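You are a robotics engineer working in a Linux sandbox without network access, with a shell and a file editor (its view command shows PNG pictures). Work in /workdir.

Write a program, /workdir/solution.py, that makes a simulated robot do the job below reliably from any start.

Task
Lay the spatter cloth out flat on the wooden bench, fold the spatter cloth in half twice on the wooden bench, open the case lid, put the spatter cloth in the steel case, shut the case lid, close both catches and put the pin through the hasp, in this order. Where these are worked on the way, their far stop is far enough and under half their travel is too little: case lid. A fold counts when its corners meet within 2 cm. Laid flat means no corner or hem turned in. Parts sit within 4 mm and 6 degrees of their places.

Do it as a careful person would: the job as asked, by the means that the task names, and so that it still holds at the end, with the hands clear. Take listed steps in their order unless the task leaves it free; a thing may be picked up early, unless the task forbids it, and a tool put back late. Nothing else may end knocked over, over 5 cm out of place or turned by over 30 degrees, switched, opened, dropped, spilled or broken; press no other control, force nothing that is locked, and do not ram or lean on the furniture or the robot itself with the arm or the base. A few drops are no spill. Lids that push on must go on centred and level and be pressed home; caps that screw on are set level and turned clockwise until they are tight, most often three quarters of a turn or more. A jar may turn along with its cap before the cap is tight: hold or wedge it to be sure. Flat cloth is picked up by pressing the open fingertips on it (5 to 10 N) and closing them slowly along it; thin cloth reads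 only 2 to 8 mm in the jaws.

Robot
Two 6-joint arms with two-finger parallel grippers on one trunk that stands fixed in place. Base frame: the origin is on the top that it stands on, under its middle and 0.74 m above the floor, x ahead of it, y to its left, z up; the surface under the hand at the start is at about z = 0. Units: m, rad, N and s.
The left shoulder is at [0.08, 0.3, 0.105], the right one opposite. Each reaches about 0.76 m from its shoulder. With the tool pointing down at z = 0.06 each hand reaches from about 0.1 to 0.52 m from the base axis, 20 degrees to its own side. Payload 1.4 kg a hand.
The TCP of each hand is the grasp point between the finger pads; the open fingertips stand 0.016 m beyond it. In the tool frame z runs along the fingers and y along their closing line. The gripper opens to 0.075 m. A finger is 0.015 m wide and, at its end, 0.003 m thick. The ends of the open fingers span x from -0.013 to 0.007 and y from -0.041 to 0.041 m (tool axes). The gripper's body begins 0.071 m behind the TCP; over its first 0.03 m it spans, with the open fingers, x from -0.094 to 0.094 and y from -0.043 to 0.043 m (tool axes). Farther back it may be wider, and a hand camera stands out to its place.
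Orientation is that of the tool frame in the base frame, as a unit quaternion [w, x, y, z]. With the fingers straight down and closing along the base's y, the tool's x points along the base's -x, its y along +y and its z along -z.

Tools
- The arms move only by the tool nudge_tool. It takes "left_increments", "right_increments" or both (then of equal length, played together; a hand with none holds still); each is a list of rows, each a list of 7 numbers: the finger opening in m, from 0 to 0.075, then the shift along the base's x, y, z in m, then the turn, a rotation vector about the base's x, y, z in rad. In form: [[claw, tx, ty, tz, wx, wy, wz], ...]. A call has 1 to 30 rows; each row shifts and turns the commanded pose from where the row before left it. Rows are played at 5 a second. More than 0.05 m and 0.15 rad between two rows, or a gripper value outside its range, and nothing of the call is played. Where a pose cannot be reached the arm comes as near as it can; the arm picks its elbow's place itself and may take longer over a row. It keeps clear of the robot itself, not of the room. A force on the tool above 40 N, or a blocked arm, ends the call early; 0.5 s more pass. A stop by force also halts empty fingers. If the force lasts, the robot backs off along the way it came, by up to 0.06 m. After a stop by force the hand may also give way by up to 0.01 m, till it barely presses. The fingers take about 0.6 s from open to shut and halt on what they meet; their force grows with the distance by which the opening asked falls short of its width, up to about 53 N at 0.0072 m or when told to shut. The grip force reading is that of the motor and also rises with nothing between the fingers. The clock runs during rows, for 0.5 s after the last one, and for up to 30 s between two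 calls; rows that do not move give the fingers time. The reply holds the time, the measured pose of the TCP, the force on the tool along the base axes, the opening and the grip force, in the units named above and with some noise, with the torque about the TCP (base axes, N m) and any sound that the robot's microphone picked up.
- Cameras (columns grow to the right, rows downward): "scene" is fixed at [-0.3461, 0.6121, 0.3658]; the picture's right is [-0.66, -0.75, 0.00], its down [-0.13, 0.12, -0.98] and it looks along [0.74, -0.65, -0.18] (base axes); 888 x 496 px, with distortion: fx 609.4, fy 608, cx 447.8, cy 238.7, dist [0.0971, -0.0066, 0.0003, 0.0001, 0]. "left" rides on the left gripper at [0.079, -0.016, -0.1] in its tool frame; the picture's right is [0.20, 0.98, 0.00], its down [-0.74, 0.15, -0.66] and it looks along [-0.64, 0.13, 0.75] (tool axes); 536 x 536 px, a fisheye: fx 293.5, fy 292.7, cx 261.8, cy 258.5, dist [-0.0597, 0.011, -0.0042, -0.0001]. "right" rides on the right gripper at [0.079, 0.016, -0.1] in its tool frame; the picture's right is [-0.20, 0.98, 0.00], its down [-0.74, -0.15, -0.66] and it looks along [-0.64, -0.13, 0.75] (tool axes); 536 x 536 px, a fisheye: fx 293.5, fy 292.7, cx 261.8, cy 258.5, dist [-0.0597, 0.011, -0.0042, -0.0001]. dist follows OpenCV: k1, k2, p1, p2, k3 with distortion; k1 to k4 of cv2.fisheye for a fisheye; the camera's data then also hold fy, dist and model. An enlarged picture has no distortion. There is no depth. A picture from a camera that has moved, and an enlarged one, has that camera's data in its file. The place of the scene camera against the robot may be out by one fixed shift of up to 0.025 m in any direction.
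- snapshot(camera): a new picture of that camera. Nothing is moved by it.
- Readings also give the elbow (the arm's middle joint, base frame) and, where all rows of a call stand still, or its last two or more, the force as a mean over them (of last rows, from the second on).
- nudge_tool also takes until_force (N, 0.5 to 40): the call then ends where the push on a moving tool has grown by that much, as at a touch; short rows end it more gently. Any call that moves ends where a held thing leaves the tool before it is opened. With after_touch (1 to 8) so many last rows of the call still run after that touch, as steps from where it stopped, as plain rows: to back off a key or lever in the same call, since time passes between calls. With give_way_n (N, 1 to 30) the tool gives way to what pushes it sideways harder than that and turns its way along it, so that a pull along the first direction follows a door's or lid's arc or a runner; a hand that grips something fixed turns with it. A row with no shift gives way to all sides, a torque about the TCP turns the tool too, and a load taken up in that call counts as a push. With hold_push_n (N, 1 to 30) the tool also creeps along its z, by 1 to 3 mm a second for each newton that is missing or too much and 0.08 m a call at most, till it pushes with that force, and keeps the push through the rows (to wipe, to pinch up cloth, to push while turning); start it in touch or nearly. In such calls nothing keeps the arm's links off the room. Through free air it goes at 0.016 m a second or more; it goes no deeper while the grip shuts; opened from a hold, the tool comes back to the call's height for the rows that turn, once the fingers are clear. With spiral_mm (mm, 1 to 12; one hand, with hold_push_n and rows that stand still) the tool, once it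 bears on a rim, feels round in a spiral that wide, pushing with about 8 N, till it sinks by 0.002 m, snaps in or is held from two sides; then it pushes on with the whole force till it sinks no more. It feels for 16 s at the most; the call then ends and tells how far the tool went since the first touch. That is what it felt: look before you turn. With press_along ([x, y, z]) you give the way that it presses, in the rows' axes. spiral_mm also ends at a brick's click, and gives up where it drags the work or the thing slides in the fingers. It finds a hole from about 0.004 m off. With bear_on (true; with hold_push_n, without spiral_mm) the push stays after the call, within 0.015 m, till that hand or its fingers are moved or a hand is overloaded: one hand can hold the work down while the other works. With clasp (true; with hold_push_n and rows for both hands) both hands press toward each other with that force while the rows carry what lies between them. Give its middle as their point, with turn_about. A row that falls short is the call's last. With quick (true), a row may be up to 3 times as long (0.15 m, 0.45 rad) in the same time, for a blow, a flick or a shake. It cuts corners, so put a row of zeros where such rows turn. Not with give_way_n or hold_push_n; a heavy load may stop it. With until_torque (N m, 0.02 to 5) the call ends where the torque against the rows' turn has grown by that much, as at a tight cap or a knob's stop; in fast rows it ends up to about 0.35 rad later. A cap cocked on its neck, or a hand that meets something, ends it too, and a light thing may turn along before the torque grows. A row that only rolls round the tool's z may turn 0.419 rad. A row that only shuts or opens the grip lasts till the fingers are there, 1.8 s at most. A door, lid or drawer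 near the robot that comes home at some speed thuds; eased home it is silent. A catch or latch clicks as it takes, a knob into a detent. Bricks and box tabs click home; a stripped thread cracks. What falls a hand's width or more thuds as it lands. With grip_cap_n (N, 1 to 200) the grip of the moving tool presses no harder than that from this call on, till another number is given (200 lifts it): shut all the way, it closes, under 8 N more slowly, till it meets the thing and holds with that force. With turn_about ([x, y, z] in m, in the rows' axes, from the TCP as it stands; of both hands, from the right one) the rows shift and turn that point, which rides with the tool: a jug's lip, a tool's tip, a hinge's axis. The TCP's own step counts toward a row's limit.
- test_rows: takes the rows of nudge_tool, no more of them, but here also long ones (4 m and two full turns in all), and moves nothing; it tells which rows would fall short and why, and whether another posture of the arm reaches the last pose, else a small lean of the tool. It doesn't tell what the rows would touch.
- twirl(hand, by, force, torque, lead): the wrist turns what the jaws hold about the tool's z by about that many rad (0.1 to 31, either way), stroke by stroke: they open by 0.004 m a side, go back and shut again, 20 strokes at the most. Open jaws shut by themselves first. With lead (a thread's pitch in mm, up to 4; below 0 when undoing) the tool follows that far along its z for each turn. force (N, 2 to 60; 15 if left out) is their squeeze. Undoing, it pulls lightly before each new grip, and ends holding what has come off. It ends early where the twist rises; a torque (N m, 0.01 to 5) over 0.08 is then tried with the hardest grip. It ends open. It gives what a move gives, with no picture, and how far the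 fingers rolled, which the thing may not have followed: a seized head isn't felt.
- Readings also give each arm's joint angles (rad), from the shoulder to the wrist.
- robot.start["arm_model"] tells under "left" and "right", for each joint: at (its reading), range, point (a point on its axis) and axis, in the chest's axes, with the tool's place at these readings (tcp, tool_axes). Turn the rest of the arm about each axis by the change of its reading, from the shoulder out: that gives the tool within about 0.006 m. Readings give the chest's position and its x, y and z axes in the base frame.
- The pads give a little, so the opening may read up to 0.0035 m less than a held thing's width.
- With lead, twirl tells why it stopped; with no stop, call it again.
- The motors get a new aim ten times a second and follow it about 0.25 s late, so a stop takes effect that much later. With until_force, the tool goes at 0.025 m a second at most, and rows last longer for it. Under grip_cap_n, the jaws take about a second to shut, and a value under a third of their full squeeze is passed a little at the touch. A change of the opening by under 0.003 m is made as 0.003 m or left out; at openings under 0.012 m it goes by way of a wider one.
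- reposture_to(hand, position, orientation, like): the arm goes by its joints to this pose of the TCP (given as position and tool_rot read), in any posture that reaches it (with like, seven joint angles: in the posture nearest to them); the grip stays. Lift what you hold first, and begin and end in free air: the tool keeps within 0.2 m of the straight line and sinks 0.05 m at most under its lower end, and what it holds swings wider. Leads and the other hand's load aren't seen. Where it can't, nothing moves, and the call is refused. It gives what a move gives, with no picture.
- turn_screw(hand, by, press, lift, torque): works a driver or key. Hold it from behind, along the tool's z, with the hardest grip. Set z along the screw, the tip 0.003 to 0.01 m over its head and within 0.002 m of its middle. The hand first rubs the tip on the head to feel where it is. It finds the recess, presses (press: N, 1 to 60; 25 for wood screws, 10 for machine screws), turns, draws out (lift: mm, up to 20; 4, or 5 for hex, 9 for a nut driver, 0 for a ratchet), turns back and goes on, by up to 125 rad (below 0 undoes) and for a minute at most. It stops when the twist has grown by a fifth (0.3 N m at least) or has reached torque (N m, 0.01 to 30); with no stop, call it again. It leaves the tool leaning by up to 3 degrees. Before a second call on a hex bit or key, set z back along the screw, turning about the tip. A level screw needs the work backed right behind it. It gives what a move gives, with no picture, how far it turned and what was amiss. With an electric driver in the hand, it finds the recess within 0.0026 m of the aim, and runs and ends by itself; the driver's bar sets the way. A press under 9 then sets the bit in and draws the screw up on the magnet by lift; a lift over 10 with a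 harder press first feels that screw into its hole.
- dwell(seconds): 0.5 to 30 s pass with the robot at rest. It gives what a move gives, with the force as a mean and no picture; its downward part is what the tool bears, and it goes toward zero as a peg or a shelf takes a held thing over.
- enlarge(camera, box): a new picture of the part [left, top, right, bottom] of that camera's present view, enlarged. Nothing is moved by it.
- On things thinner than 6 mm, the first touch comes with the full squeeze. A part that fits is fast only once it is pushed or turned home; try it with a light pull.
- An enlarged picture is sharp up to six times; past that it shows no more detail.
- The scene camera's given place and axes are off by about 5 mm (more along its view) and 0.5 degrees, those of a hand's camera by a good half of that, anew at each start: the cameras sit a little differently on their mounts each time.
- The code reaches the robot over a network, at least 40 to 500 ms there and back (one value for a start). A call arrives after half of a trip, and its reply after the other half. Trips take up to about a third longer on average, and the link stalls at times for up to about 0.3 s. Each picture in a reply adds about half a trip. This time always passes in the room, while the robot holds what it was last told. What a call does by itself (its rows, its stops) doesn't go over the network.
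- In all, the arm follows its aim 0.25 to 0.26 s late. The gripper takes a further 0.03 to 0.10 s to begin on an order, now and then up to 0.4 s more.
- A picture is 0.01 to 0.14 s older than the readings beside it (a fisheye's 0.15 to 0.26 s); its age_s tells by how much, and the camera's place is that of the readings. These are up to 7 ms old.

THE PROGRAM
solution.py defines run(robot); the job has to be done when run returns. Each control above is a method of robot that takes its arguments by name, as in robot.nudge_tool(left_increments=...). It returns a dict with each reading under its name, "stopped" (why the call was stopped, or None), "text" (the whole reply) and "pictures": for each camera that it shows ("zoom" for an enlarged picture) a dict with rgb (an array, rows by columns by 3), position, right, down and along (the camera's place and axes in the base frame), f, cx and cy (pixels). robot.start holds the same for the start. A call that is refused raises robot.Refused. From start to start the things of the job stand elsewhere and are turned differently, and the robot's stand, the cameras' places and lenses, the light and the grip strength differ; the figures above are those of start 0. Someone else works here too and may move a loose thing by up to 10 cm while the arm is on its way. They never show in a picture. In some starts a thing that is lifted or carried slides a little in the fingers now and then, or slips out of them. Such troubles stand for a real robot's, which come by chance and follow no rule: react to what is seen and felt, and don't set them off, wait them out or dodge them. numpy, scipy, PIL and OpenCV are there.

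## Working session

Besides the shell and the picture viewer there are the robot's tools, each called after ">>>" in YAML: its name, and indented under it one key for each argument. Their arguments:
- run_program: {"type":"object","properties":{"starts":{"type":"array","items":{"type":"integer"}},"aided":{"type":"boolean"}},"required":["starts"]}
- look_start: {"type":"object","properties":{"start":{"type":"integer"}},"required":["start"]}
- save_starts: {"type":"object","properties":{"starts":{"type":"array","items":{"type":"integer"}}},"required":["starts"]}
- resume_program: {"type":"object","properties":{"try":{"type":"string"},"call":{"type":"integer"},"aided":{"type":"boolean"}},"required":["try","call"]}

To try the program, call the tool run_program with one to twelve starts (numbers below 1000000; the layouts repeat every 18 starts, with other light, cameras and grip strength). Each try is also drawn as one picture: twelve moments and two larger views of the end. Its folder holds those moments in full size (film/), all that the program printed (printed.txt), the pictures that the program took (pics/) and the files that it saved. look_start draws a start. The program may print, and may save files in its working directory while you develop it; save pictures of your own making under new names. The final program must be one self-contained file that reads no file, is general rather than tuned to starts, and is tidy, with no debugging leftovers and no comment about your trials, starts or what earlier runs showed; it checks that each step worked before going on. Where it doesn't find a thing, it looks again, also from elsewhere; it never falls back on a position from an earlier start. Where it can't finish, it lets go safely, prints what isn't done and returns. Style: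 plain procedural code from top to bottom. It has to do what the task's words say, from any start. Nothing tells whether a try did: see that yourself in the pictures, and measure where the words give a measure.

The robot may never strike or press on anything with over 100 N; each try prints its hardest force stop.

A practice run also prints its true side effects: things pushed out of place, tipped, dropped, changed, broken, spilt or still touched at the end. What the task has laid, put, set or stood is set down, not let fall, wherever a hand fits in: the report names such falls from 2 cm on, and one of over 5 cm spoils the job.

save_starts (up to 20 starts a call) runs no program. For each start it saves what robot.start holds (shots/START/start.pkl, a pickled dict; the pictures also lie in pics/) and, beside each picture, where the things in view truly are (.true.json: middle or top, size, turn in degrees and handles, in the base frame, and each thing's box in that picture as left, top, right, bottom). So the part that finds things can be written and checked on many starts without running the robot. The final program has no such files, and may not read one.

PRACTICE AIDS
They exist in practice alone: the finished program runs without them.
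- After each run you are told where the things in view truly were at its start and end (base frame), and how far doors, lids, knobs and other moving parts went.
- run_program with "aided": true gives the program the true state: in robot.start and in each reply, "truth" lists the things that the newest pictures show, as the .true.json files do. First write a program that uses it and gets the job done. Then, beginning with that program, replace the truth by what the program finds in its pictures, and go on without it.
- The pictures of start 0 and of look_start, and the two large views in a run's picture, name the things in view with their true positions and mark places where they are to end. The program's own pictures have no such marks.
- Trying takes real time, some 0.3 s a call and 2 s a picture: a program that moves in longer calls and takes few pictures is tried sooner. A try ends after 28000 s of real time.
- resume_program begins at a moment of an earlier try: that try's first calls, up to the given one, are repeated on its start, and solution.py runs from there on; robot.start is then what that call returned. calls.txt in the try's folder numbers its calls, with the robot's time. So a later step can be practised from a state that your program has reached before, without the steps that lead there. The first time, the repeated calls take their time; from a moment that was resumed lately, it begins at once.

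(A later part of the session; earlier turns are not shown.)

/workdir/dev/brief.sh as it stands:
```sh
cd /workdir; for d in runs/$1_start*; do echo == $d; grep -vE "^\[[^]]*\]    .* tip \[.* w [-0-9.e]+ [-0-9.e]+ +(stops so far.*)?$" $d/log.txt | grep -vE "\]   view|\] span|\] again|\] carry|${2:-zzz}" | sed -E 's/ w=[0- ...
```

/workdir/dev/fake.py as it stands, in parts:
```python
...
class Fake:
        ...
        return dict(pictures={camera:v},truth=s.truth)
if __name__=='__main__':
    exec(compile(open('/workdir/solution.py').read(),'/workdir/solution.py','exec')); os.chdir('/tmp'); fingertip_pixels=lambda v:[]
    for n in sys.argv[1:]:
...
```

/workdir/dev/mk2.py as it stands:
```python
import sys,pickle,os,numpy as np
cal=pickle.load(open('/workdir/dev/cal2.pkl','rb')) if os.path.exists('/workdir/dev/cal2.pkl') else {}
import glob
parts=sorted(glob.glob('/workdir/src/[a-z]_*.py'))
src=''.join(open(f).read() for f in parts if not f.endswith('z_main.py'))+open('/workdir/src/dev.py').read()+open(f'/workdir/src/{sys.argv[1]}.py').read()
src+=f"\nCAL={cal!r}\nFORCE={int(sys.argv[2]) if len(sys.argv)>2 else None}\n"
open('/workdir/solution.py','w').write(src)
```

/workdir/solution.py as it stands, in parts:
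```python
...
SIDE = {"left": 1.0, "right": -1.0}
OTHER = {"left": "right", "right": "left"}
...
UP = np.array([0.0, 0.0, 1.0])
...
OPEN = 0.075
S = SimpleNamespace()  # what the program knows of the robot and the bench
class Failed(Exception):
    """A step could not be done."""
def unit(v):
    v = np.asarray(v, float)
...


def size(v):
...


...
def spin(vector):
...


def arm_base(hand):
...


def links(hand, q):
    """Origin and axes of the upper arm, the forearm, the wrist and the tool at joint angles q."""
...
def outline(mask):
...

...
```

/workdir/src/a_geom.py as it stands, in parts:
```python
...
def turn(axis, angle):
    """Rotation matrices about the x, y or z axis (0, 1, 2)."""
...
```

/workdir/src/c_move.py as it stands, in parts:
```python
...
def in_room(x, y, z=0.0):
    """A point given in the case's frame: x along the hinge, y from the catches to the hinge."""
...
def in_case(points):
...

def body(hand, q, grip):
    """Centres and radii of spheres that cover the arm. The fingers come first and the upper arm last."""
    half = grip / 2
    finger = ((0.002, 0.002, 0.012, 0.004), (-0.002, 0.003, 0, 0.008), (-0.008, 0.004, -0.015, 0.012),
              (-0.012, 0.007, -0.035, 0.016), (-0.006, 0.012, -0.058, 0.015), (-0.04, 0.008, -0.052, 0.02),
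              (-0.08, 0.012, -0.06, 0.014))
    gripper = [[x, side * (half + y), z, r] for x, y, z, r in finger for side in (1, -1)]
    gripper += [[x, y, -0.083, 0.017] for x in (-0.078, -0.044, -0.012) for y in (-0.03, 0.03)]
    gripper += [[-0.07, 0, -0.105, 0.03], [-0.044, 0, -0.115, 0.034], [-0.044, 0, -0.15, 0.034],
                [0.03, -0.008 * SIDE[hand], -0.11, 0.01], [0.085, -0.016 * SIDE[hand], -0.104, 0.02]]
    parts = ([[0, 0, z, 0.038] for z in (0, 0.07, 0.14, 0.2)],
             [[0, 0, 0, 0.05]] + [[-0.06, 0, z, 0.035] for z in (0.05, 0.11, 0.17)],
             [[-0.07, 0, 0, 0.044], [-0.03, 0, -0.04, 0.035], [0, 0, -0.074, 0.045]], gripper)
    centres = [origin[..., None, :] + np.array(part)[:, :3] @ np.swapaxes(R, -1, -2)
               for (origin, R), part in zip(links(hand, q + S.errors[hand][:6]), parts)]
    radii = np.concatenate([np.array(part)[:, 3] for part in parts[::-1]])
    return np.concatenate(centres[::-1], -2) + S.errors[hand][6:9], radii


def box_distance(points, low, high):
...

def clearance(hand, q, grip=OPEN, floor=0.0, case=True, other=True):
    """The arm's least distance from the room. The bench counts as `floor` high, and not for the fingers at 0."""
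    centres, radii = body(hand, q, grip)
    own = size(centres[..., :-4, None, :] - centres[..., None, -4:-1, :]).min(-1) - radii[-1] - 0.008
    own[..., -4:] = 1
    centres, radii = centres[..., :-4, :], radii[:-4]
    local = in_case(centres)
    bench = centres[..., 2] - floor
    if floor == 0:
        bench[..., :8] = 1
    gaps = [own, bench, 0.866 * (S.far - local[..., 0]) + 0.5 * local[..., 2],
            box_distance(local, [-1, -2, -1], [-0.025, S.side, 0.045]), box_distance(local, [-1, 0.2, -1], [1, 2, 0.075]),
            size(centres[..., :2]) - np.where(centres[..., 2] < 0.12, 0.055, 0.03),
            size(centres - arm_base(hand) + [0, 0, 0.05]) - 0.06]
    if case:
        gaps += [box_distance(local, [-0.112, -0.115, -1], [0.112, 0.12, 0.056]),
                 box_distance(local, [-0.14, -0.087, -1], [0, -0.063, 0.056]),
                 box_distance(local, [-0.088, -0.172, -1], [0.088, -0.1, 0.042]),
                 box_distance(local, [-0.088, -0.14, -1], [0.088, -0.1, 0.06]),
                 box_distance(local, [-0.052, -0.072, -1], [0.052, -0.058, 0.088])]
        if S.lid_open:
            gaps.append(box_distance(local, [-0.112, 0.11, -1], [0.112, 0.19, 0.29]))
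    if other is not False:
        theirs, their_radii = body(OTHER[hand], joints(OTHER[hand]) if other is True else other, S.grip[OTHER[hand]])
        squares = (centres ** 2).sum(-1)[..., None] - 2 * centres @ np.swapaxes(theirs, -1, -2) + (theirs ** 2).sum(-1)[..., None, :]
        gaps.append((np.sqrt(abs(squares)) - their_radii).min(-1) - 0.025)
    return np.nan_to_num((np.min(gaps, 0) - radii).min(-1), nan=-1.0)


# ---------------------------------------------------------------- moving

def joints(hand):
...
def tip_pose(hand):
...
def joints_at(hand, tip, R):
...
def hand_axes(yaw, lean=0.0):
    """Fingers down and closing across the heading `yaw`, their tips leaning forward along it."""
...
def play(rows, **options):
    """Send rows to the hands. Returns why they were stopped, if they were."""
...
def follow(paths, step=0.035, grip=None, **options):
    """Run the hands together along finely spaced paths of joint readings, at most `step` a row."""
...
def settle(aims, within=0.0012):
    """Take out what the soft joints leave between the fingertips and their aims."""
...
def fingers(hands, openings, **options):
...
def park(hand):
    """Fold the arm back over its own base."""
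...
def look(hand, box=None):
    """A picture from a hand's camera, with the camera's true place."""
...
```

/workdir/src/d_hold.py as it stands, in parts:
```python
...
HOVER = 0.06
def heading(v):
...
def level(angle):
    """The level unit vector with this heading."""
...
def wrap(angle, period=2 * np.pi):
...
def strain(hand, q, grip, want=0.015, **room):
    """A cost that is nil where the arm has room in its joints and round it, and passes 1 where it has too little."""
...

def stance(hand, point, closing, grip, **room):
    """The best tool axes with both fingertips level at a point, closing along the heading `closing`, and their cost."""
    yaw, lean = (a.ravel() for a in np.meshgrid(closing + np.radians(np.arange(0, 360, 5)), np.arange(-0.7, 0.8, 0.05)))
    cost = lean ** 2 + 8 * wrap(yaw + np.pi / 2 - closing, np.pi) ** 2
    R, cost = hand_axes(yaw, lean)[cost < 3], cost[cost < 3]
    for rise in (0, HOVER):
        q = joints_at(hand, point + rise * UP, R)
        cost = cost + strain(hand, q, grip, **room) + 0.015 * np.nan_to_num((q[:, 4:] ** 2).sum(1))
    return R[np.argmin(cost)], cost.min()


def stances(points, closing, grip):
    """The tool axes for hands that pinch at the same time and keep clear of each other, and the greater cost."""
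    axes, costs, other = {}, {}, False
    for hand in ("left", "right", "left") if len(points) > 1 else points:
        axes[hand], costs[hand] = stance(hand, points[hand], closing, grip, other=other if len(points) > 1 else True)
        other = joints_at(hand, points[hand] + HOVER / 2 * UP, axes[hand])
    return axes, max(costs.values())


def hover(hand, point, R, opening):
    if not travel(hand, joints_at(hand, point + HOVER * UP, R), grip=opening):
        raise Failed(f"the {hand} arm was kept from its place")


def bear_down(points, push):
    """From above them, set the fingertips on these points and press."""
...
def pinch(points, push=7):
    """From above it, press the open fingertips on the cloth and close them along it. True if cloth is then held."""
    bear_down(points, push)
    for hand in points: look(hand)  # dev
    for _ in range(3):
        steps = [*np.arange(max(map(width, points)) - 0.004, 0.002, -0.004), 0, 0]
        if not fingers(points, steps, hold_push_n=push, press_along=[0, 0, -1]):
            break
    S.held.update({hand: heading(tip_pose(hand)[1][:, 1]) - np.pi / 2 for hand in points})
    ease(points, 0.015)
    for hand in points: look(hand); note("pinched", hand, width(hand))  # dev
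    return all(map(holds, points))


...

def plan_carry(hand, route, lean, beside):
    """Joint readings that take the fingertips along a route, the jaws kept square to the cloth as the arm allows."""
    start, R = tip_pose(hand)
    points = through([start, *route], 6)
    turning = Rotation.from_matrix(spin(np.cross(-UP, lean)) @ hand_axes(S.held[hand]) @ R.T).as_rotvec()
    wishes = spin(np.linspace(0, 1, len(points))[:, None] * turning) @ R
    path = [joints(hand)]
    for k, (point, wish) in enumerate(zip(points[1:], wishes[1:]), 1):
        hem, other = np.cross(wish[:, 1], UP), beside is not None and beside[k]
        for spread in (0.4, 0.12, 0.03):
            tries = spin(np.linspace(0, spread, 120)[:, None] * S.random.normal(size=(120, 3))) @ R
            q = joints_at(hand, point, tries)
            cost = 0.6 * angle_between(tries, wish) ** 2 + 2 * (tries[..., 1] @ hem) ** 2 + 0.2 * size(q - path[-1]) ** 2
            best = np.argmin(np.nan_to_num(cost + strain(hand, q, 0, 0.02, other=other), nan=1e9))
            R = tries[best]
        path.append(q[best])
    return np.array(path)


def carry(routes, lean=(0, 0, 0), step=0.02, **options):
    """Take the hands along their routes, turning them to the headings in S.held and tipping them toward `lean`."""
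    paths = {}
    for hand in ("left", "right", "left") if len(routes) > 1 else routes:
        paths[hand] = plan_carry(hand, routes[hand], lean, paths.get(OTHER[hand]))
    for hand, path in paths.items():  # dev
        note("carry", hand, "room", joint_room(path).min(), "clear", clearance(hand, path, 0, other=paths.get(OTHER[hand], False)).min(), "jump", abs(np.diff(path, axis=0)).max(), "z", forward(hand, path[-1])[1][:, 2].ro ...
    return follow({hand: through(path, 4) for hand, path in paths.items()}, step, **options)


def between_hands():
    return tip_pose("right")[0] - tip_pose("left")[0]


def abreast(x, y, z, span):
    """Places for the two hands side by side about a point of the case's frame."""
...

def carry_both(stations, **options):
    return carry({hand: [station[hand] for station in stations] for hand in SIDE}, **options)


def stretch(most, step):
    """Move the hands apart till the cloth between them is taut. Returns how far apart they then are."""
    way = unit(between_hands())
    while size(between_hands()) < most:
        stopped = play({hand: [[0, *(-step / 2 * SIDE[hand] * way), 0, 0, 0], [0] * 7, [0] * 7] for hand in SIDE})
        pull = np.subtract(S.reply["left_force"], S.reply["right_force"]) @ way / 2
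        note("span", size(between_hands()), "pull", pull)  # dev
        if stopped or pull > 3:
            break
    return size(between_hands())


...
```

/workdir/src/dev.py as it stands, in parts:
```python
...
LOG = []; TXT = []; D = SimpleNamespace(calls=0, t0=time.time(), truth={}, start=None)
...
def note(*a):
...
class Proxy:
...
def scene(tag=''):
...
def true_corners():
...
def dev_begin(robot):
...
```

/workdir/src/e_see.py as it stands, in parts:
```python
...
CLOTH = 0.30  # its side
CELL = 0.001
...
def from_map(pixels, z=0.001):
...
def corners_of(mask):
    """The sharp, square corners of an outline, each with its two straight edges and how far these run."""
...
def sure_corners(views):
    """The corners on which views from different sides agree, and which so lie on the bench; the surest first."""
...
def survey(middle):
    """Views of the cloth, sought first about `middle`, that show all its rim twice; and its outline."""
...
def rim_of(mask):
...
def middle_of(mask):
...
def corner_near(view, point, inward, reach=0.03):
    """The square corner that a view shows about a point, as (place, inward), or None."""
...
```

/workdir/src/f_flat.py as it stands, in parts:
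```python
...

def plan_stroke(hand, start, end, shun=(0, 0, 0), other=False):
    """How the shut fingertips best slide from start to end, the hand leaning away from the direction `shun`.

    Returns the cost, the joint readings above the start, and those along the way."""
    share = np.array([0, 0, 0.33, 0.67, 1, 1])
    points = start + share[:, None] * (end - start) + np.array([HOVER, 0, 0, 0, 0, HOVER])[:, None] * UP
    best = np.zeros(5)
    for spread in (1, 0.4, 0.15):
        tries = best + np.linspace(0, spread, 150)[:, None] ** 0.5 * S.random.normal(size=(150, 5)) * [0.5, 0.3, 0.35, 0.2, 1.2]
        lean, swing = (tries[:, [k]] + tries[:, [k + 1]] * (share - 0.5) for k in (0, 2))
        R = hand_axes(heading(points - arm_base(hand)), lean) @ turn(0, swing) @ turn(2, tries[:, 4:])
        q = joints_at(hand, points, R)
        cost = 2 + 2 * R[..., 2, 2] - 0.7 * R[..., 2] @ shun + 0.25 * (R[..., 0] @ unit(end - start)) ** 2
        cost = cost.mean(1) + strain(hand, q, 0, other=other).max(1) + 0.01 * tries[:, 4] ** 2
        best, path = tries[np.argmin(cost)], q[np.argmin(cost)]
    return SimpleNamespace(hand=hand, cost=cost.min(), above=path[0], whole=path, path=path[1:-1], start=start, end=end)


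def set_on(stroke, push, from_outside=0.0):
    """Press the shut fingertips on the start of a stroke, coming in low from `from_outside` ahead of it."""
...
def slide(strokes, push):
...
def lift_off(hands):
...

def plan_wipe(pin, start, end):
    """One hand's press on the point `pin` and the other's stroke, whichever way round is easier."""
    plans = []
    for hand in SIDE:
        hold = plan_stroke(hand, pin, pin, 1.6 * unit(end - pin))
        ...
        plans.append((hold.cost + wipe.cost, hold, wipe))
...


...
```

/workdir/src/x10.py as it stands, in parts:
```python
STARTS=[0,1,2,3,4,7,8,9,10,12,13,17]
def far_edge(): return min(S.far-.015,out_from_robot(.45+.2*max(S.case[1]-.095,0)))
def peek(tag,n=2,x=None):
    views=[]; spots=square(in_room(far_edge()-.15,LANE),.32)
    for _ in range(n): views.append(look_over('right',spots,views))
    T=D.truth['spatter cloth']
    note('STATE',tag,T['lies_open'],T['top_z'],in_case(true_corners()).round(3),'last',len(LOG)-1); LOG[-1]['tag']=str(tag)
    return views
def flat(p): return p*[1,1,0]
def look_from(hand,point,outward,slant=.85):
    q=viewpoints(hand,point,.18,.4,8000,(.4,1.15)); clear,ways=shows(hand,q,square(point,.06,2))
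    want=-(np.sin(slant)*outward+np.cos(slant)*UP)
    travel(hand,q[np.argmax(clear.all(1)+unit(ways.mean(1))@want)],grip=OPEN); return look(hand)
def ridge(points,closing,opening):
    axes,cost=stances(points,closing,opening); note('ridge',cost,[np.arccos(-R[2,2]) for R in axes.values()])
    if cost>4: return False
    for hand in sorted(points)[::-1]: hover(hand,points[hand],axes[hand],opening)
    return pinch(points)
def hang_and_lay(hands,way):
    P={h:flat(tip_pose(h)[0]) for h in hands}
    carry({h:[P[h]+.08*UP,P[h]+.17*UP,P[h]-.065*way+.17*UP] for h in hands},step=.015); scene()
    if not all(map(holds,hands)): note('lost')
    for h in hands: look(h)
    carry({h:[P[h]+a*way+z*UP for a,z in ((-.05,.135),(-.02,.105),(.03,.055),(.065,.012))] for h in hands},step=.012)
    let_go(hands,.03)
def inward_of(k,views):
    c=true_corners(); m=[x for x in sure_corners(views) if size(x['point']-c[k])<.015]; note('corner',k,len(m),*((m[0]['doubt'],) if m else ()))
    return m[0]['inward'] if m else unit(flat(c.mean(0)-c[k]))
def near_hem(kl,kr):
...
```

```bash
cd /workdir; python3 - <<'E'
s=open('src/c_move.py').read()
a=s.index('def body('); b=s.index('# ---------------------------------------------------------------- moving')
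old=s[a:b]
new=old.replace('def body(hand, q, grip):\n    """Centres and radii of spheres that cover the arm. The fingers come first and the upper arm last."""\n',
 'def body(hand, q, grip, errors=None):\n    """Centres and radii of spheres that cover the arm. The fingers come first and the upper arm last."""\n    errors = S.errors[hand] if errors is None else errors\n')
new=new.replace('links(hand, q + S.errors[hand][:6])','links(hand, q + errors[:6])').replace('-2) + S.errors[hand][6:9], radii','-2) + errors[6:9], radii')
c=new.index('def clearance')
new=new[:c]+'''def own_clearance(hand, q, grip, other):
    """How far the arm keeps from the robot itself, beyond the room that the robot insists on."""
    centres, radii = body(hand, q, grip, np.zeros(9))
    own = size(centres[..., :-4, None, :] - centres[..., None, -4:-1, :]).min(-1) - radii[-1] - 0.012
    own[..., -4:] = 1
    centres, radii = centres[..., :-4, :], radii[:-4]
    gaps = [own, size(centres[..., :2]) - np.where(centres[..., 2] < 0.12, 0.062, 0.04)]
    gaps += [box_distance(centres, [0.025, y - 0.1, -1], [0.095, y + 0.1, 0.07]) - 0.017 for y in (-0.3, 0.3)]
    if other is not False:
        other = joints(OTHER[hand]) if other is True else other
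        theirs, their_radii = body(OTHER[hand], other, S.grip[OTHER[hand]], np.zeros(9))
        squares = (centres ** 2).sum(-1)[..., None] + (theirs ** 2).sum(-1)[..., None, :]
        apart = np.sqrt(abs(squares - 2 * centres @ np.swapaxes(theirs, -1, -2)))
        gaps.append((apart - their_radii).min(-1) - 0.015)
    return (np.min(gaps, 0) - radii).min(-1)


def clearance(hand, q, grip=OPEN, floor=0.0, case=True, other=True):
    """The arm's least distance from the room. The bench counts as `floor` high, and not for the fingers at 0."""
    centres, radii = body(hand, q, grip)
    local, radii = in_case(centres[..., :-4, :]), radii[:-4]
    bench = local[..., 2] - floor
    if floor == 0:
        bench[..., :8] = 1
    boxes = [([-1, -2], [-0.025, S.side, 0.045]), ([-1, 0.2], [1, 2, 0.075])]  # the tray and the fixture
    if case:
        boxes += [([-0.112, -0.115], [0.112, 0.12, 0.056]), ([-0.14, -0.087], [0, -0.063, 0.056]),
                  ([-0.088, -0.172], [0.088, -0.1, 0.042]), ([-0.088, -0.14], [0.088, -0.1, 0.06]),
                  ([-0.052, -0.072], [0.052, -0.058, 0.088])]
        boxes += [([-0.112, 0.11], [0.112, 0.19, 0.29])] * S.lid_open
    leaflet = 0.866 * (S.far - local[..., 0]) + 0.5 * local[..., 2]
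    gaps = [bench, leaflet] + [box_distance(local, [*low, -1], high) for low, high in boxes]
    return np.nan_to_num(np.minimum((np.min(gaps, 0) - radii).min(-1), own_clearance(hand, q, grip, other)), nan=-1.0)


'''
s=s[:a]+new+s[b:]
open('src/c_move.py','w').write(s)

s=open('src/d_hold.py').read()
s=s.replace('''def stance(hand, point, closing, grip, **room):
    """The best tool axes with both fingertips level at a point, closing along the heading `closing`, and their cost."""''','''def stance(hand, point, closing, grip, tilt=0.0, **room):
    """The best tool axes for a pinch at a point along the heading `closing`, and their cost.

    The fingertips are level, or by `tilt` the one ahead is higher."""''')
s=s.replace("R, cost = hand_axes(yaw, lean)[cost < 3], cost[cost < 3]","R, cost = spin(tilt * level(closing - np.pi / 2)) @ hand_axes(yaw, lean)[cost < 3], cost[cost < 3]")
s=s.replace("def stances(points, closing, grip):","def stances(points, closing, grip, tilt):").replace("stance(hand, points[hand], closing, grip, other=","stance(hand, points[hand], closing, grip, tilt, other=")
a=s.index('def stretch')
s=s[:a]+'''def stretch(most):
    """Move the hands apart till the cloth between them is taut. Returns how far apart they then are."""
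    way = unit(between_hands())
    while size(between_hands()) < most:
        stopped = play({hand: [[0, *(-0.003 * SIDE[hand] * way), 0, 0, 0], [0] * 7, [0] * 7] for hand in SIDE})
        pull = np.subtract(S.reply["left_force"], S.reply["right_force"]) @ way / 2
        note("span", size(between_hands()), "pull", pull)  # dev
        if stopped or pull > 3:
            break
    return size(between_hands())


def let_go(hands, opening=0.04):
    """Open the fingers where they are and lift them clear."""
    fingers(hands, [0.012, opening / 2, opening, opening])
    carry({hand: [tip_pose(hand)[0] + 0.07 * UP] for hand in hands})
'''
open('src/d_hold.py','w').write(s)

s=open('src/e_see.py').read()
s+='''

def turn_between(before, after):
    """By how much an outline has turned counterclockwise since an earlier one."""
    angles, reaches = np.radians(np.arange(0, 360, 5)), []
    for mask in (before, after):
        rim = rim_of(mask) - middle_of(mask)
        reaches.append([(size(rim) * (abs(wrap(heading(rim) - angle)) < 0.07)).max() for angle in angles])
    steps = np.arange(-4, 28)
    return angles[1] * steps[np.argmax([np.corrcoef(np.roll(reaches[0], k), reaches[1])[0, 1] for k in steps])]
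'''
open('src/e_see.py','w').write(s)

s=open('src/f_flat.py').read()
stroke=s[s.index('def plan_stroke'):s.index('def plan_wipe')]
open('src/f_flat.py','w').write('''

# ---------------------------------------------------------------- sliding the cloth on the bench

LANE = -0.333  # the middle line of the free bench, in the case's frame


def out_from_robot(x):
    """The case frame's x for a place so far ahead of the robot."""
    return x - S.case[0]


def away():
    return level(S.case[2])


'''+stroke+'''def drag(moves, from_outside=0.0):
    """Press the cloth and slide it with the hands that can. moves: for each hand, start, end and the way to lean from."""
    strokes, other = {}, False
    for hand in ("left", "right", "left") if len(moves) > 1 else moves:
        strokes[hand] = plan_stroke(hand, *moves[hand], other=other)
        other = strokes[hand].whole
    note("drag", *(x for s in strokes.values() for x in (s.hand, s.cost, in_case(s.start), in_case(s.end))))  # dev
    if max(stroke.cost for stroke in strokes.values()) < 3:
        if "left" not in moves:
            park("left")
        for hand in sorted(moves, reverse=True):
            set_on(strokes[hand], 6, from_outside)
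            look(hand)  # dev
        slide(strokes.values(), 6)
        lift_off(list(moves))
    elif len(moves) > 1:
        for hand, move in moves.items():
            park(OTHER[hand])
            drag({hand: move}, from_outside)


def turn_cloth(middle, to, angle, push=5):
    """Press the open fingertips on the middle of the cloth, and turn it as they slide it to another place."""
    share = np.linspace(0, 1, 25)
    points = middle + share[:, None] * (to - middle)
    R = hand_axes(heading(middle - arm_base("right")) + np.linspace(-0.8, 0.8, 9)[:, None] + (share - 0.5) * angle)
    paths = joints_at("right", points, R)
    costs = strain("right", paths, OPEN).max(1) + 0.01 * abs(paths[..., 5]).max(1)
    note("turn", angle, costs.min())  # dev
    if not costs.min() < 3:
        return drag({"right": (middle, to)})
    hover("right", middle + 0.02 * UP, R[np.argmin(costs), 0], OPEN)
    bear_down({"right": middle + 0.003 * UP}, push)
    follow({"right": paths[np.argmin(costs)]}, 0.012, hold_push_n=push, press_along=[0, 0, -1])
    lift_off(["right"])


# ---------------------------------------------------------------- taking a hem and laying it down

INSET = 0.018  # from a corner to the grip, along the hem
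BITE, GAP = 0.038, 0.012  # from the hem to the finger on the cloth, and to the finger on the bench
TUCK = 0.027  # how much of the cloth a pinch takes into the jaws
HANG = CLOTH - TUCK


def into_cloth(corners):
    """The way into the cloth from the hem between a left and a right corner."""
    return np.cross(UP, unit(corners["right"] - corners["left"]))


def grips_on(corners, hands, depth):
    """The places so deep in the cloth at which these hands hold the hem between two corners."""
    along, way = unit(corners["right"] - corners["left"]), into_cloth(corners)
    if len(hands) == 1:
        return {hands[0]: (corners["left"] + corners["right"]) * [0.5, 0.5, 0] + depth * way}
    return {hand: corners[hand] * [1, 1, 0] + SIDE[hand] * INSET * along + depth * way for hand in hands}


def corners_again(corners, hands):
    """Look at two corners from just above them. Returns the places of those that are still about there."""
    views, seen = {hand: look(hand) for hand in hands}, {}
    for end, corner in corners.items():
        found = corner_near(views.get(end, views[hands[0]]), corner, level(heading(into_cloth(corners)) - SIDE[end] * np.pi / 4))
        if found is not None:
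            seen[end] = found[0]
    return seen


def near_edge():
    """The case frame's x from which on the right hand can pinch a corner at the right of the lane."""
    for x in out_from_robot(np.arange(0.17, 0.26, 0.01)):
        if stance("right", in_room(x + (BITE - GAP) / 2, LANE - CLOTH / 2 + INSET), S.case[2], BITE + GAP, other=False)[1] < 0.6:
            break
    return x


def push_back(corners, by):
    """Slide corners away from the robot, pressing behind the part that is to be pinched."""
    starts = {hand: corner * [1, 1, 0] + 0.062 * away() + 0.03 * SIDE[hand] * np.cross(away(), UP) for hand, corner in corners.items()}
    drag({hand: (start, start + by * away()) for hand, start in starts.items()})


def take_hem(corners, hands, to_heading, tilt=0.0, sure=True):
    """Pinch the hem between two corners, ready to carry it with the cloth toward a heading. True if it is held."""
    depth, way = (BITE - GAP) / 2, into_cloth(corners)
    points = grips_on(corners, hands, depth)
    axes, cost = stances(points, heading(way), BITE + GAP, tilt)
    note("take_hem", cost, size(corners["right"] - corners["left"]), [np.arccos(-R[2, 2]) for R in axes.values()])  # dev
    if cost > 4:
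        return False
    for hand in sorted(hands, reverse=True):
        hover(hand, points[hand], axes[hand], BITE + GAP)
    seen = corners_again(corners, hands)
    if sure and not seen:
        return False
    corners = {**corners, **seen}
    if not pinch(grips_on(corners, hands, depth)):
        let_go(hands)
        return False
    for hand in hands:
        S.held[hand] += wrap(to_heading - heading(into_cloth(corners)))
    return True


def hang(places):
    """Lift the held hem to these places. True if it is still held."""
    places = {hand: place + (HANG + 0.03) * UP for hand, place in places.items()}
    carry({hand: [(tip_pose(hand)[0] + place) / 2 + 0.04 * UP, place] for hand, place in places.items()}, step=0.025)
    scene()  # dev
    return all(map(holds, places))


def draw(places, way, path, **options):
    """Take the hands through steps (ahead, height) from their places on the bench, and settle them at the last."""
    routes = {hand: [place + ahead * way + z * UP for ahead, z in path] for hand, place in places.items()}
    carry(routes, **options)
    settle({hand: route[-1] for hand, route in routes.items()}, 0.002)


def lay_sheet(far):
    """Hang the cloth by its held hem and lay it toward the robot, its far hem at the case frame's x = `far`."""
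    if hang(abreast(far, LANE, 0, min(size(between_hands()), 0.26) - 0.01)):
        places = abreast(far, LANE, 0, stretch(0.26) - 0.005)
        draw(places, -away(), [(-0.02, HANG + 0.01)])
        draw(places, -away(), [(-0.01, HANG - 0.016), (0.03, HANG - 0.04), (0.13, HANG - 0.11), (0.21, 0.072), (HANG, 0.02)])
        draw(places, -away(), [(HANG + 0.008, 0.01)])
        look("left"); look("right")  # dev
    let_go(SIDE)


# ---------------------------------------------------------------- laying the cloth flat

def near_ends(corners, mask):
    """The cloth's near left and near right corner; where none is seen, the rim's outermost point there."""
    rim, ends = rim_of(mask), {}
    for hand, side in SIDE.items():
        inward = level(S.case[2] - side * np.pi / 4)
        outermost = dict(point=rim[np.argmin(rim @ inward)], inward=inward, doubt=4.5, rough=1, seen=False)
        options = [outermost] + [dict(corner, seen=True) for corner in corners if corner["inward"] @ inward > 0.35]
        ends[hand] = min(options, key=lambda end: end["doubt"] + (end["point"] - outermost["point"]) @ inward / 0.03)
    return ends


def pull_out(ends, near):
    """Draw the two near corners toward the robot and apart."""
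    moves = {}
    for hand, end in ends.items():
        start = end["point"] * [1, 1, 0] + (0.014 if end["seen"] and end["rough"] > 0.05 else 0.021) * end["inward"]
        x = in_case(start)[0]
        x = min(x, np.clip(x - 0.035, out_from_robot(0.14 if hand == "left" else 0.19), near + 0.035))
        moves[hand] = start, in_room(x, LANE + SIDE[hand] * 0.131), end["inward"]
    drag(moves, 0.03)


def flat_corners(mask):
    """The four corners, from the near left one counterclockwise, if the outline is that of the whole cloth."""
    middle = middle_of(mask)
    corners = [corner["point"] for corner in corners_of(mask) if corner["doubt"] < 2.5]
    corners = np.array(sorted(corners, key=lambda corner: (heading(corner - middle) - S.case[2] - np.pi / 2) % (2 * np.pi)))
    sides = size(corners - np.roll(corners, 1, 0)) if len(corners) == 4 else np.zeros(1)
    note("flat?", mask.sum() * CELL ** 2 / CLOTH ** 2, [c["doubt"] for c in corners_of(mask)], sides)  # dev
    return corners if abs(sides - CLOTH).max() < 0.016 and mask.sum() * CELL ** 2 > 0.97 * CLOTH ** 2 else None


def lay_flat():
    """Turn two corners toward the robot, draw them out, hang the cloth by them and lay it down, till it lies flat."""
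    near, heap = near_edge(), in_room(out_from_robot(0.315), LANE)
    far = min(S.far - 0.015, near + CLOTH, out_from_robot(0.45 + 0.2 * max(S.case[1] - 0.095, 0)))
    to_turn, before, pulls, misses, laid = None, None, 0, 0, False
    for _ in range(16):
        park("left")
        views, mask = survey(in_room(far - CLOTH / 2, LANE))
        state("flat")  # dev
        sheet, corners = flat_corners(mask), sure_corners(views)
        if sheet is not None:
            return sheet
        ends = near_ends(corners, mask)
        points = {hand: end["point"] for hand, end in ends.items()}
        span = size(points["left"] - points["right"])
        note("ends", span, *(x for e in ends.values() for x in (truth_of(e["point"]), e["doubt"], e["rough"])))  # dev
        if before is not None:
            to_turn, before = to_turn - turn_between(before, mask), None
        elif to_turn is None:
            spread = mask.sum() * CELL ** 2 > 0.45 * CLOTH ** 2
            aim = S.case[2] + np.pi / 4 - (heading(corners[0]["inward"]) if corners else 0)
            to_turn = 0 if spread else 1.7 + wrap(aim - 1.7, np.pi / 2)
        if to_turn > 0.6:
            turn_cloth(middle_of(mask), heap, min(1.15 * to_turn, 2.3))
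            before = mask
        elif laid:
            push_back(points, 0.07)
            laid = False
        elif pulls < 2 and (span < 0.27 or max(end["rough"] for end in ends.values()) > 0.07):
            pull_out(ends, near)
            pulls += 1
        elif in_case(points["right"])[0] < near - 0.012 and not misses:
            push_back({"right": points["right"]}, near + 0.01 - in_case(points["right"])[0])
            misses += 1
        elif take_hem(points, list(SIDE), S.case[2], (0, 0.05, -0.03)[misses % 3], False):
            lay_sheet(far)
            to_turn, pulls, misses, laid = None, 0, 0, True
        else:
            misses += 1
            pulls -= misses % 2 == 0
    raise Failed("the cloth does not lie flat")
''')
open('src/g_fold.py','w').write('''

# ---------------------------------------------------------------- folding

def fold_over(hands, start, way, breadth):
    """Hang the cloth by its held hem, lay its lower half from `start` along `way`, and bring the hem back on its end."""
    corners = {end: start + side * breadth / 2 * np.cross(UP, way) for end, side in SIDE.items()}
    span = min(size(between_hands()), breadth - 2 * INSET) - 0.002 if len(hands) > 1 else 0

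    def places():
        along = unit(corners["right"] - corners["left"])
        return {hand: (corners["left"] + corners["right"]) * [0.5, 0.5, 0] - SIDE[hand] * span / 2 * along for hand in hands}

    if hang(places()):
        draw(places(), way, [(-0.008, HANG + 0.015)])
        draw(places(), way, [(0.007, HANG - 0.014), (0.045, 0.235), (0.12, 0.18), (0.18, 0.115)])
        scene(); corners_again(corners, hands)  # dev
        draw(places(), way, [(0.148, 0.116), (0.1, 0.106), (0.06, 0.075)])
        seen = corners_again(corners, hands)
        note("bottom", *(x for e in seen for x in (e, in_case(seen[e]), truth_of(seen[e]), seen[e] - corners[e])))  # dev
        moved = np.mean([seen[end] - corners[end] for end in seen] or [np.zeros(3)], 0)
        corners = {end: seen.get(end, corners[end] + moved) for end in SIDE}
        for hand in hands:
            S.held[hand] += wrap(heading(into_cloth(corners)) - heading(way))
        draw(places(), into_cloth(corners), [(0.04, 0.048), (TUCK + 0.003, 0.024)], step=0.012)
        draw(places(), into_cloth(corners), [(TUCK, 0.013)], step=0.012)
        for hand in hands: look(hand)  # dev
    let_go(hands)


def bundle(mask):
    """The least rectangle round an outline: its corners from the near left one counterclockwise, and its sides."""
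    box = from_map(cv2.boxPoints(cv2.minAreaRect(outline(mask))))
    box = box[np.argsort((heading(box - box.mean(0)) - S.case[2] - np.pi / 2) % (2 * np.pi))]
    return box, size(box[[1, 3]] - box[0])


def fold_once(sheet):
    corners = {"left": sheet[0], "right": sheet[1]}
    short = near_edge() - in_case(sheet[1])[0]
    if short > 0.008:
        push_back({"right": sheet[1]}, short + 0.012)
        views, mask = survey(sheet.mean(0))
        state("pushed")  # dev
        corners = {hand: end["point"] for hand, end in near_ends(sure_corners(views), mask).items()}
    if not take_hem(corners, list(SIDE), S.case[2]):
        return False
    fold_over(list(SIDE), in_room(out_from_robot(0.27), LANE), away(), CLOTH)
    return True
''')
s=open('src/dev.py').read()
s+='''def state(tag):
    T=D.truth['spatter cloth']; c=in_case(true_corners())
    note('STATE',tag,T['lies_open'],T['top_z'],c.round(3),'pairs mm',[round(1000*size(c[i]-c[j])) for i,j in ((0,1),(3,2),(0,3),(1,2),(0,2),(1,3))]); LOG[-1]['tag']=str(tag)
def truth_of(p):
    d=size((true_corners()-p)[:,:2]); return f'c{d.argmin()}:{1000*d.min():.0f}'
'''
open('src/dev.py','w').write(s)
open('src/x12.py','w').write('''
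STARTS=[0,1,2,3,4,7,8,9,10,12,13,17]
def peek(tag,middle):
    park('left'); views,mask=survey(middle); state(tag); box,sides=bundle(mask); note('bundle',sides,mask.sum()/9e4); return mask,box,sides
def main(robot):
    dev_begin(robot); n=STARTS.index(D.start)
    sheet=lay_flat()
    if not fold_once(sheet): return
    mask,box,sides=peek('fold1',in_room(out_from_robot(.345),LANE))
    if n%2:
        way=level(S.case[2]+np.pi/2)
        for tilt in (.03,.07):
            if take_hem({'left':box[1],'right':box[2]},['right'],heading(way),tilt): break
        else: return
        fold_over(['right'],in_room(out_from_robot(.33),LANE-.075),way,CLOTH/2)
    else:
        to=in_room(min(out_from_robot(.35),S.far-.165+.04),LANE); left=np.pi/2
        for _ in range(3):
            turn_cloth(middle_of(mask),to,left*1.1); mask,box,sides=peek('strip',to)
            long=box[1]-box[0] if sides[0]>sides[1] else box[3]-box[0]
            left=wrap(S.case[2]-heading(long)-.6,np.pi)+.6
            if abs(left)<.3: break
        for tilt in (.03,.07):
            if take_hem({'left':box[0],'right':box[1]},list(SIDE),S.case[2],tilt): break
        else: return
        fold_over(list(SIDE),in_room(out_from_robot(.27),LANE),away(),CLOTH/2)
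    peek('fold2',in_room(out_from_robot(.345),LANE))
''')
E
cat > /tmp/g.py <<'E'
exec(open('/workdir/dev/fake.py').read().split("if __name__")[0])
exec(compile(open('/workdir/solution.py').read(),'/workdir/solution.py','exec')); os.chdir('/tmp')
n=int(sys.argv[1]); f=Fake(n); robot=Proxy(f); dev_begin(robot)
for h in SIDE: park(h)
t=time.time()
try: exec(open(sys.argv[2]).read())
except Exception: traceback.print_exc()
print(n,'sim',round(f.t),'cpu',round(time.time()-t))
import re
for l in TXT:
    if '    ' not in l[:32] and not re.search('view|span|pinched|corner_near|bottom',l): print(re.sub(r'^\[[^]]*\]','',l)[:150])
E
cat > /tmp/t1.py <<'E'
near=near_edge(); print('near',near+S.case[0]); far=min(S.far - 0.015, near + CLOTH, out_from_robot(0.45 + 0.2 * max(S.case[1] - 0.095, 0)))
C=abreast(near,LANE,0,.3); take_hem(C,list(SIDE),S.case[2],0,False); lay_sheet(far); park('left')
C=abreast(far-.305,LANE,0,.3); push_back(C,.07); park('left')
C=abreast(near,LANE,0,.3); take_hem(C,list(SIDE),S.case[2],0,False); note('FOLD1'); fold_over(list(SIDE), in_room(out_from_robot(0.27), LANE), away(), CLOTH); park('left')
C=abreast(out_from_robot(.2),LANE,0,.15); take_hem(C,list(SIDE),S.case[2],0.03,False); note('FOLD2'); fold_over(list(SIDE), in_room(out_from_robot(0.27), LANE), away(), CLOTH/2); park('left')
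way=level(S.case[2]+np.pi/2); C=dict(left=in_room(out_from_robot(.27),LANE-.15),right=in_room(out_from_robot(.42),LANE-.15)); take_hem(C,['right'],heading(way),.03,False); note('FOLD2s'); fold_over(['right'],in_room(out_from_robot(.33),LANE-.075),way,CLOTH/2)
E
for n in 17; do python3 dev/mk2.py x12 $n; python3 /tmp/g.py $n /tmp/t1.py; done
```

```text
near 0.17
17 sim 170 cpu 35
 take_hem 0.1957 0.3 [0.05,0.2]
 carry left room 0.1434 clear 0.02285 jump 0.1958 z [0.53,-0.46,-0.71] y [0.81,0.04,0.59]
 carry right room 0.1417 clear 0.01031 jump 0.1957 z [0.55,0.07,-0.83] y [-0.83,-0.04,-0.56]
 carry left room 0.1462 clear 0.08201 jump 0.05274 z [0.52,-0.44,-0.73] y [0.83,0.04,0.56]
 carry right room 0.1433 clear 0.08201 jump 0.02222 z [0.51,0.07,-0.86] y [-0.86,-0.05,-0.51]
 carry left room 0.1475 clear 0.01797 jump 0.09164 z [-0.0,-0.07,-1.0] y [1.0,0.01,-0.0]
 carry right room 0.1447 clear 0.01614 jump 0.1413 z [-0.28,0.16,-0.95] y [-0.96,-0.04,0.28]
 carry left room 0.5285 clear 0.01865 jump 0.01522 z [0.01,-0.08,-1.0] y [1.0,0.01,0.01]
 carry right room 0.3387 clear 0.01579 jump 0.03903 z [-0.32,0.07,-0.95] y [-0.95,-0.03,0.32]
 carry left room 0.3625 clear 0.01842 jump 0.0496 z [0.03,-0.11,-0.99] y [1.0,0.02,0.02]
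 carry right room 0.1255 clear 0.01473 jump 0.1349 z [-0.09,0.18,-0.98] y [-1.0,0.01,0.09]
 drag left 0.00497 [-0.138,-0.213,0.0] [-0.068,-0.213,0.0] right 0.1481 [-0.138,-0.453,0.0] [-0.068,-0.453,0.0]
 take_hem 0.1957 0.3 [0.05,0.2]
 FOLD1
 carry left room 0.1374 clear 0.02285 jump 0.1656 z [0.3,-0.56,-0.77] y [0.94,0.06,0.33]
 carry right room 0.1359 clear 0.01031 jump 0.1525 z [0.64,0.21,-0.74] y [-0.75,-0.01,-0.66]
 carry left room 0.1412 clear 0.1109 jump 0.01863 z [0.29,-0.53,-0.8] y [0.95,0.05,0.31]
 carry right room 0.1353 clear 0.1114 jump 0.02096 z [0.62,0.21,-0.76] y [-0.77,-0.02,-0.64]
 carry left room 0.1412 clear 0.04127 jump 0.05763 z [0.23,-0.21,-0.95] y [0.97,0.02,0.23]
 carry right room 0.1353 clear 0.04127 jump 0.08231 z [0.07,0.02,-1.0] y [-1.0,-0.05,-0.07]
 carry left room 0.1495 clear 0.01824 jump 0.04301 z [0.03,-0.06,-1.0] y [1.0,0.02,0.03]
 carry right room 0.1632 clear 0.01824 jump 0.06376 z [-0.04,0.14,-0.99] y [-1.0,-0.04,0.04]
 carry left room 0.1574 clear 0.01852 jump 0.03743 z [0.01,-0.04,-1.0] y [1.0,0.01,0.01]
 carry right room 0.3205 clear 0.01852 jump 0.03459 z [-0.06,0.17,-0.98] y [-1.0,-0.04,0.05]
 carry left room 0.378 clear 0.01899 jump 0.01198 z [0.02,-0.05,-1.0] y [1.0,0.01,0.02]
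 carry right room 0.5217 clear 0.01899 jump 0.01136 z [-0.06,0.17,-0.98] y [-1.0,-0.04,0.05]
 carry left room 0.2577 clear 0.0189 jump 0.04261 z [0.05,-0.1,-0.99] y [1.0,0.02,0.05]
 carry right room 0.3275 clear 0.0189 jump 0.05531 z [-0.0,0.14,-0.99] y [-1.0,-0.04,-0.0]
 take_hem 822.9 0.15 [0.7031,0.3589]
 FOLD2
 carry left room 0.142 clear 0.01831 jump 0.1977 z [0.29,-0.63,-0.72] y [0.95,0.07,0.32]
 carry right room 0.1318 clear 0.01471 jump 0.4448 z [0.43,0.56,-0.71] y [-0.89,0.11,-0.45]
 carry left room 0.1448 clear 0.01695 jump 0.02544 z [0.24,-0.61,-0.76] y [0.96,0.04,0.27]
 carry right room 0.1318 clear 0.01471 jump 0.05524 z [0.38,0.61,-0.69] y [-0.88,0.02,-0.47]
 carry left room 0.1448 clear 0.01581 jump 0.05643 z [0.19,-0.48,-0.86] y [0.98,0.03,0.2]
 carry right room 0.1381 clear 0.01704 jump 0.06614 z [0.16,0.74,-0.66] y [-0.96,-0.04,-0.28]
 carry left room 0.1673 clear 0.0157 jump 0.07929 z [0.08,-0.25,-0.96] y [1.0,0.01,0.08]
 carry right room 0.1389 clear 0.01176 jump 0.09089 z [0.01,0.87,-0.49] y [-0.98,-0.08,-0.15]
 carry left room 0.2914 clear 0.01556 jump 0.1511 z [0.15,-0.31,-0.94] y [0.99,0.0,0.16]
 carry right room 0.06105 clear -0.008357 jump 0.05823 z [-0.09,0.83,-0.55] y [-0.98,-0.18,-0.12]
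 carry left room 0.723 clear 0.01431 jump 0.3614 z [0.35,-0.38,-0.86] y [0.92,-0.02,0.38]
 carry right room 0.06105 clear -0.008357 jump 0.1943 z [0.02,0.79,-0.62] y [-0.91,-0.24,-0.33]
 carry left room 0.4764 clear 0.01441 jump 0.1609 z [0.17,-0.29,-0.94] y [0.98,0.03,0.17]
 carry right room 0.06289 clear -0.005676 jump 0.6044 z [-0.15,0.86,-0.49] y [-0.91,0.08,0.42]
 take_hem 6.612e-05 0.15 [0.03]
 FOLD2s
 carry right room 0.1381 clear 0.03494 jump 0.1239 z [0.59,0.2,-0.78] y [-0.06,0.98,0.21]
 carry right room 0.1381 clear 0.119 jump 0.01803 z [0.56,0.17,-0.81] y [-0.05,0.98,0.17]
 carry right room 0.1391 clear 0.09105 jump 0.05852 z [0.07,0.07,-1.0] y [-0.05,1.0,0.07]
 carry right room 0.1508 clear 0.07938 jump 0.03724 z [-0.0,-0.0,-1.0] y [-0.04,1.0,-0.0]
 carry right room 0.2978 clear 0.05355 jump 0.02634 z [0.01,0.01,-1.0] y [-0.05,1.0,0.01]
 carry right room 0.5181 clear 0.04938 jump 0.01359 z [0.01,0.01,-1.0] y [-0.05,1.0,0.01]
 carry right room 0.3458 clear 0.04938 jump 0.04911 z [0.05,0.03,-1.0] y [-0.05,1.0,0.03]
```

```bash
cd /workdir; python3 - <<'E'
s=open('src/d_hold.py').read()
a=s.index('def stance('); b=s.index('def hover')
s=s[:a]+'''def stance(hand, point, closing, grip, tilt=0.0, toward=(0, 0, 0), **room):
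    """The best tool axes for a pinch at a point along the heading `closing`, and their cost.

    The fingertips are level, or by `tilt` the one ahead is higher. If they can, they point down and so far `toward`."""
    yaw, lean = (a.ravel() for a in np.meshgrid(closing + np.radians(np.arange(0, 360, 5)), np.arange(-0.75, 0.8, 0.05)))
    R = hand_axes(yaw, lean)
    cost = size(R[..., 2] * [1, 1, 0] - toward) ** 2 + 8 * wrap(yaw + np.pi / 2 - closing, np.pi) ** 2
    R, cost = spin(tilt * level(closing - np.pi / 2)) @ R[cost < 2], cost[cost < 2]
    for rise in (0, HOVER):
        q = joints_at(hand, point + rise * UP, R)
        cost = cost + strain(hand, q, grip, **room) + 0.015 * np.nan_to_num((q[:, 4:] ** 2).sum(1))
    return R[np.argmin(cost)], cost.min()


def stances(points, closing, grip, tilt):
    """The tool axes for hands that pinch at the same time and keep clear of each other, and the greater cost."""
    axes, costs, other = {}, {}, len(points) == 1
    for hand in ("left", "right", "left") if len(points) > 1 else points:
        across = points.get(OTHER[hand], points[hand]) - points[hand]
        toward = unit(across) * max(0, 6 * (0.205 - size(across)))
        axes[hand], costs[hand] = stance(hand, points[hand], closing, grip, tilt, toward, other=other)
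        other = joints_at(hand, points[hand] + HOVER / 2 * UP, axes[hand])
    return axes, max(costs.values())


'''+s[b:]
s=s.replace("S.held.update({hand: heading(tip_pose(hand)[1][:, 1]) - np.pi / 2 for hand in points})","S.held.update({hand: tip_pose(hand)[1] for hand in points})")
s=s.replace("def plan_carry(hand, route, lean, beside):","def plan_carry(hand, route, beside):").replace("spin(np.cross(-UP, lean)) @ hand_axes(S.held[hand]) @ R.T","S.held[hand] @ R.T")
s=s.replace('''def carry(routes, lean=(0, 0, 0), step=0.02, **options):
    """Take the hands along their routes, turning them to the headings in S.held and tipping them toward `lean`."""''','''def carry(routes, step=0.02, **options):
    """Take the hands along their routes, turning them to the axes in S.held."""''').replace("routes[hand], lean, paths","routes[hand], paths")
s=s.replace('''def carry_both(stations, **options):
    return carry({hand: [station[hand] for station in stations] for hand in SIDE}, **options)


''','')
s=s.replace('''def between_hands''','''def turn_held(hands, angle):
    S.held.update({hand: turn(2, wrap(angle)) @ S.held[hand] for hand in hands})


def between_hands''')
open('src/d_hold.py','w').write(s)
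s=open('src/f_flat.py').read()
s=s.replace('''    for hand in hands:
        S.held[hand] += wrap(to_heading - heading(into_cloth(corners)))
''','''    turn_held(hands, to_heading - heading(into_cloth(corners)))
''')
open('src/f_flat.py','w').write(s)
s=open('src/g_fold.py').read()
s=s.replace('''        for hand in hands:
            S.held[hand] += wrap(heading(into_cloth(corners)) - heading(way))
''','''        turn_held(hands, heading(into_cloth(corners)) - heading(way))
''')
open('src/g_fold.py','w').write(s)
E
cat > /tmp/t1.py <<'E'
for x,dy in ((.2,0),(.23,0.05)):
    park('left'); C=abreast(out_from_robot(x),LANE+dy,0,.15); take_hem(C,list(SIDE),S.case[2],0.03,False); note('FOLD2'); fold_over(list(SIDE), in_room(out_from_robot(0.27), LANE+dy), away(), CLOTH/2)
E
for n in 17 7; do python3 dev/mk2.py x12 $n; python3 /tmp/g.py $n /tmp/t1.py | cut -c1-100 | awk '/carry/{printf "%s %s %s %s|", substr($2,1,1),$4,$6,$10; next} {print "\n" $0}'; done
```

```text
17 sim 5 cpu 0

 take_hem 10.26 0.15 [0.6532,0.4011]

 FOLD2

7 sim 83 cpu 25

 take_hem 2 0.15 [0.7005,0.2518]

 FOLD2
l 0.1507 0.003366 [0.09,-0.87,-0.49]|r 0.1343 0.003366 [0.67,-0.14,-0.73]|l 0.149 0.01882 [0.06,-0.85,-0.53]|r 0.1347 0.01882 [0.66,-0.13,-0.74]|l 0.1482 0.0172 [0.14,-0.81,-0.57]|r 0.1347 0.01831 [0.1,0.22,-0.97]|l 0.1489 0.0172 [0.0,-0.63,-0.78]|r 0.156 0.01805 [0.04,0.32,-0.95]|l 0.2052 0.01628 [0.01,-0.63,-0.77]|r 0.3117 0.009071 [0.04,0.32,-0.95]|l 0.6697 0.01455 [0.02,-0.65,-0.76]|r 0.4136 0.00818 [-0.17,0.22,-0.96]|l 0.706 0.01717 [0.01,-0.71,-0.7]|r 0.3126 0.008373 [0.05,0.25,-0.97]|
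 take_hem 0.04171 0.15 [0.6007,0.4509]

 FOLD2
l 0.148 0.01954 [0.14,-0.79,-0.6]|r 0.1326 0.01954 [0.7,0.04,-0.71]|l 0.1475 0.02491 [0.09,-0.77,-0.63]|r 0.1342 0.02491 [0.69,0.03,-0.73]|l 0.1475 0.01906 [0.19,-0.67,-0.71]|r 0.1345 0.0216 [0.09,0.41,-0.91]|l 0.1487 0.01906 [-0.02,-0.52,-0.86]|r 0.1827 0.02145 [0.02,0.43,-0.9]|l 0.2749 0.01672 [0.01,-0.39,-0.92]|r 0.341 0.01803 [0.04,0.49,-0.87]|l 0.2439 0.01593 [0.02,-0.34,-0.94]|r 0.5424 0.01481 [0.04,0.52,-0.85]|l 0.2727 0.01593 [-0.02,-0.48,-0.88]|r 0.3293 0.01481 [0.06,0.43,-0.9]|Traceback (most recent call last):
  File "/tmp/g.py", line 6, in <module>
    try: exec(open(sys.argv[2]).read())
         ~~~~^^^^^^^^^^^^^^^^^^^^^^^^^^
  File "<string>", line 2, in <module>
  File "/workdir/solution.py", line 1191, in fold_over
    if hang(places()):
       ~~~~^^^^^^^^^^
  File "/workdir/solution.py", line 1080, in hang
    carry({hand: [(tip_pose(hand)[0] + place) / 2 + 0.04 * UP, place] for hand, place in places.items()}, step=0.025)
    ~~~~~^^^^^^^^^^^^^^^^^^^^^^^^^^^^^^^^^^^^^^^^^^^^^^^^^^^^^^^^^^^^^^^^^^^^^^^^^^^^^^^^^^^^^^^^^^^^^^^^^^^^^^^^^^^^
  File "/workdir/solution.py", line 705, in carry
    paths[hand] = plan_carry(hand, routes[hand], paths.get(OTHER[hand]))
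                  ~~~~~~~~~~^^^^^^^^^^^^^^^^^^^^^^^^^^^^^^^^^^^^^^^^^^^^
  File "/workdir/solution.py", line 686, in plan_carry
    turning = Rotation.from_matrix(S.held[hand] @ R.T).as_rotvec()
                                   ~~~~~~^^^^^^
KeyError: 'left'
```

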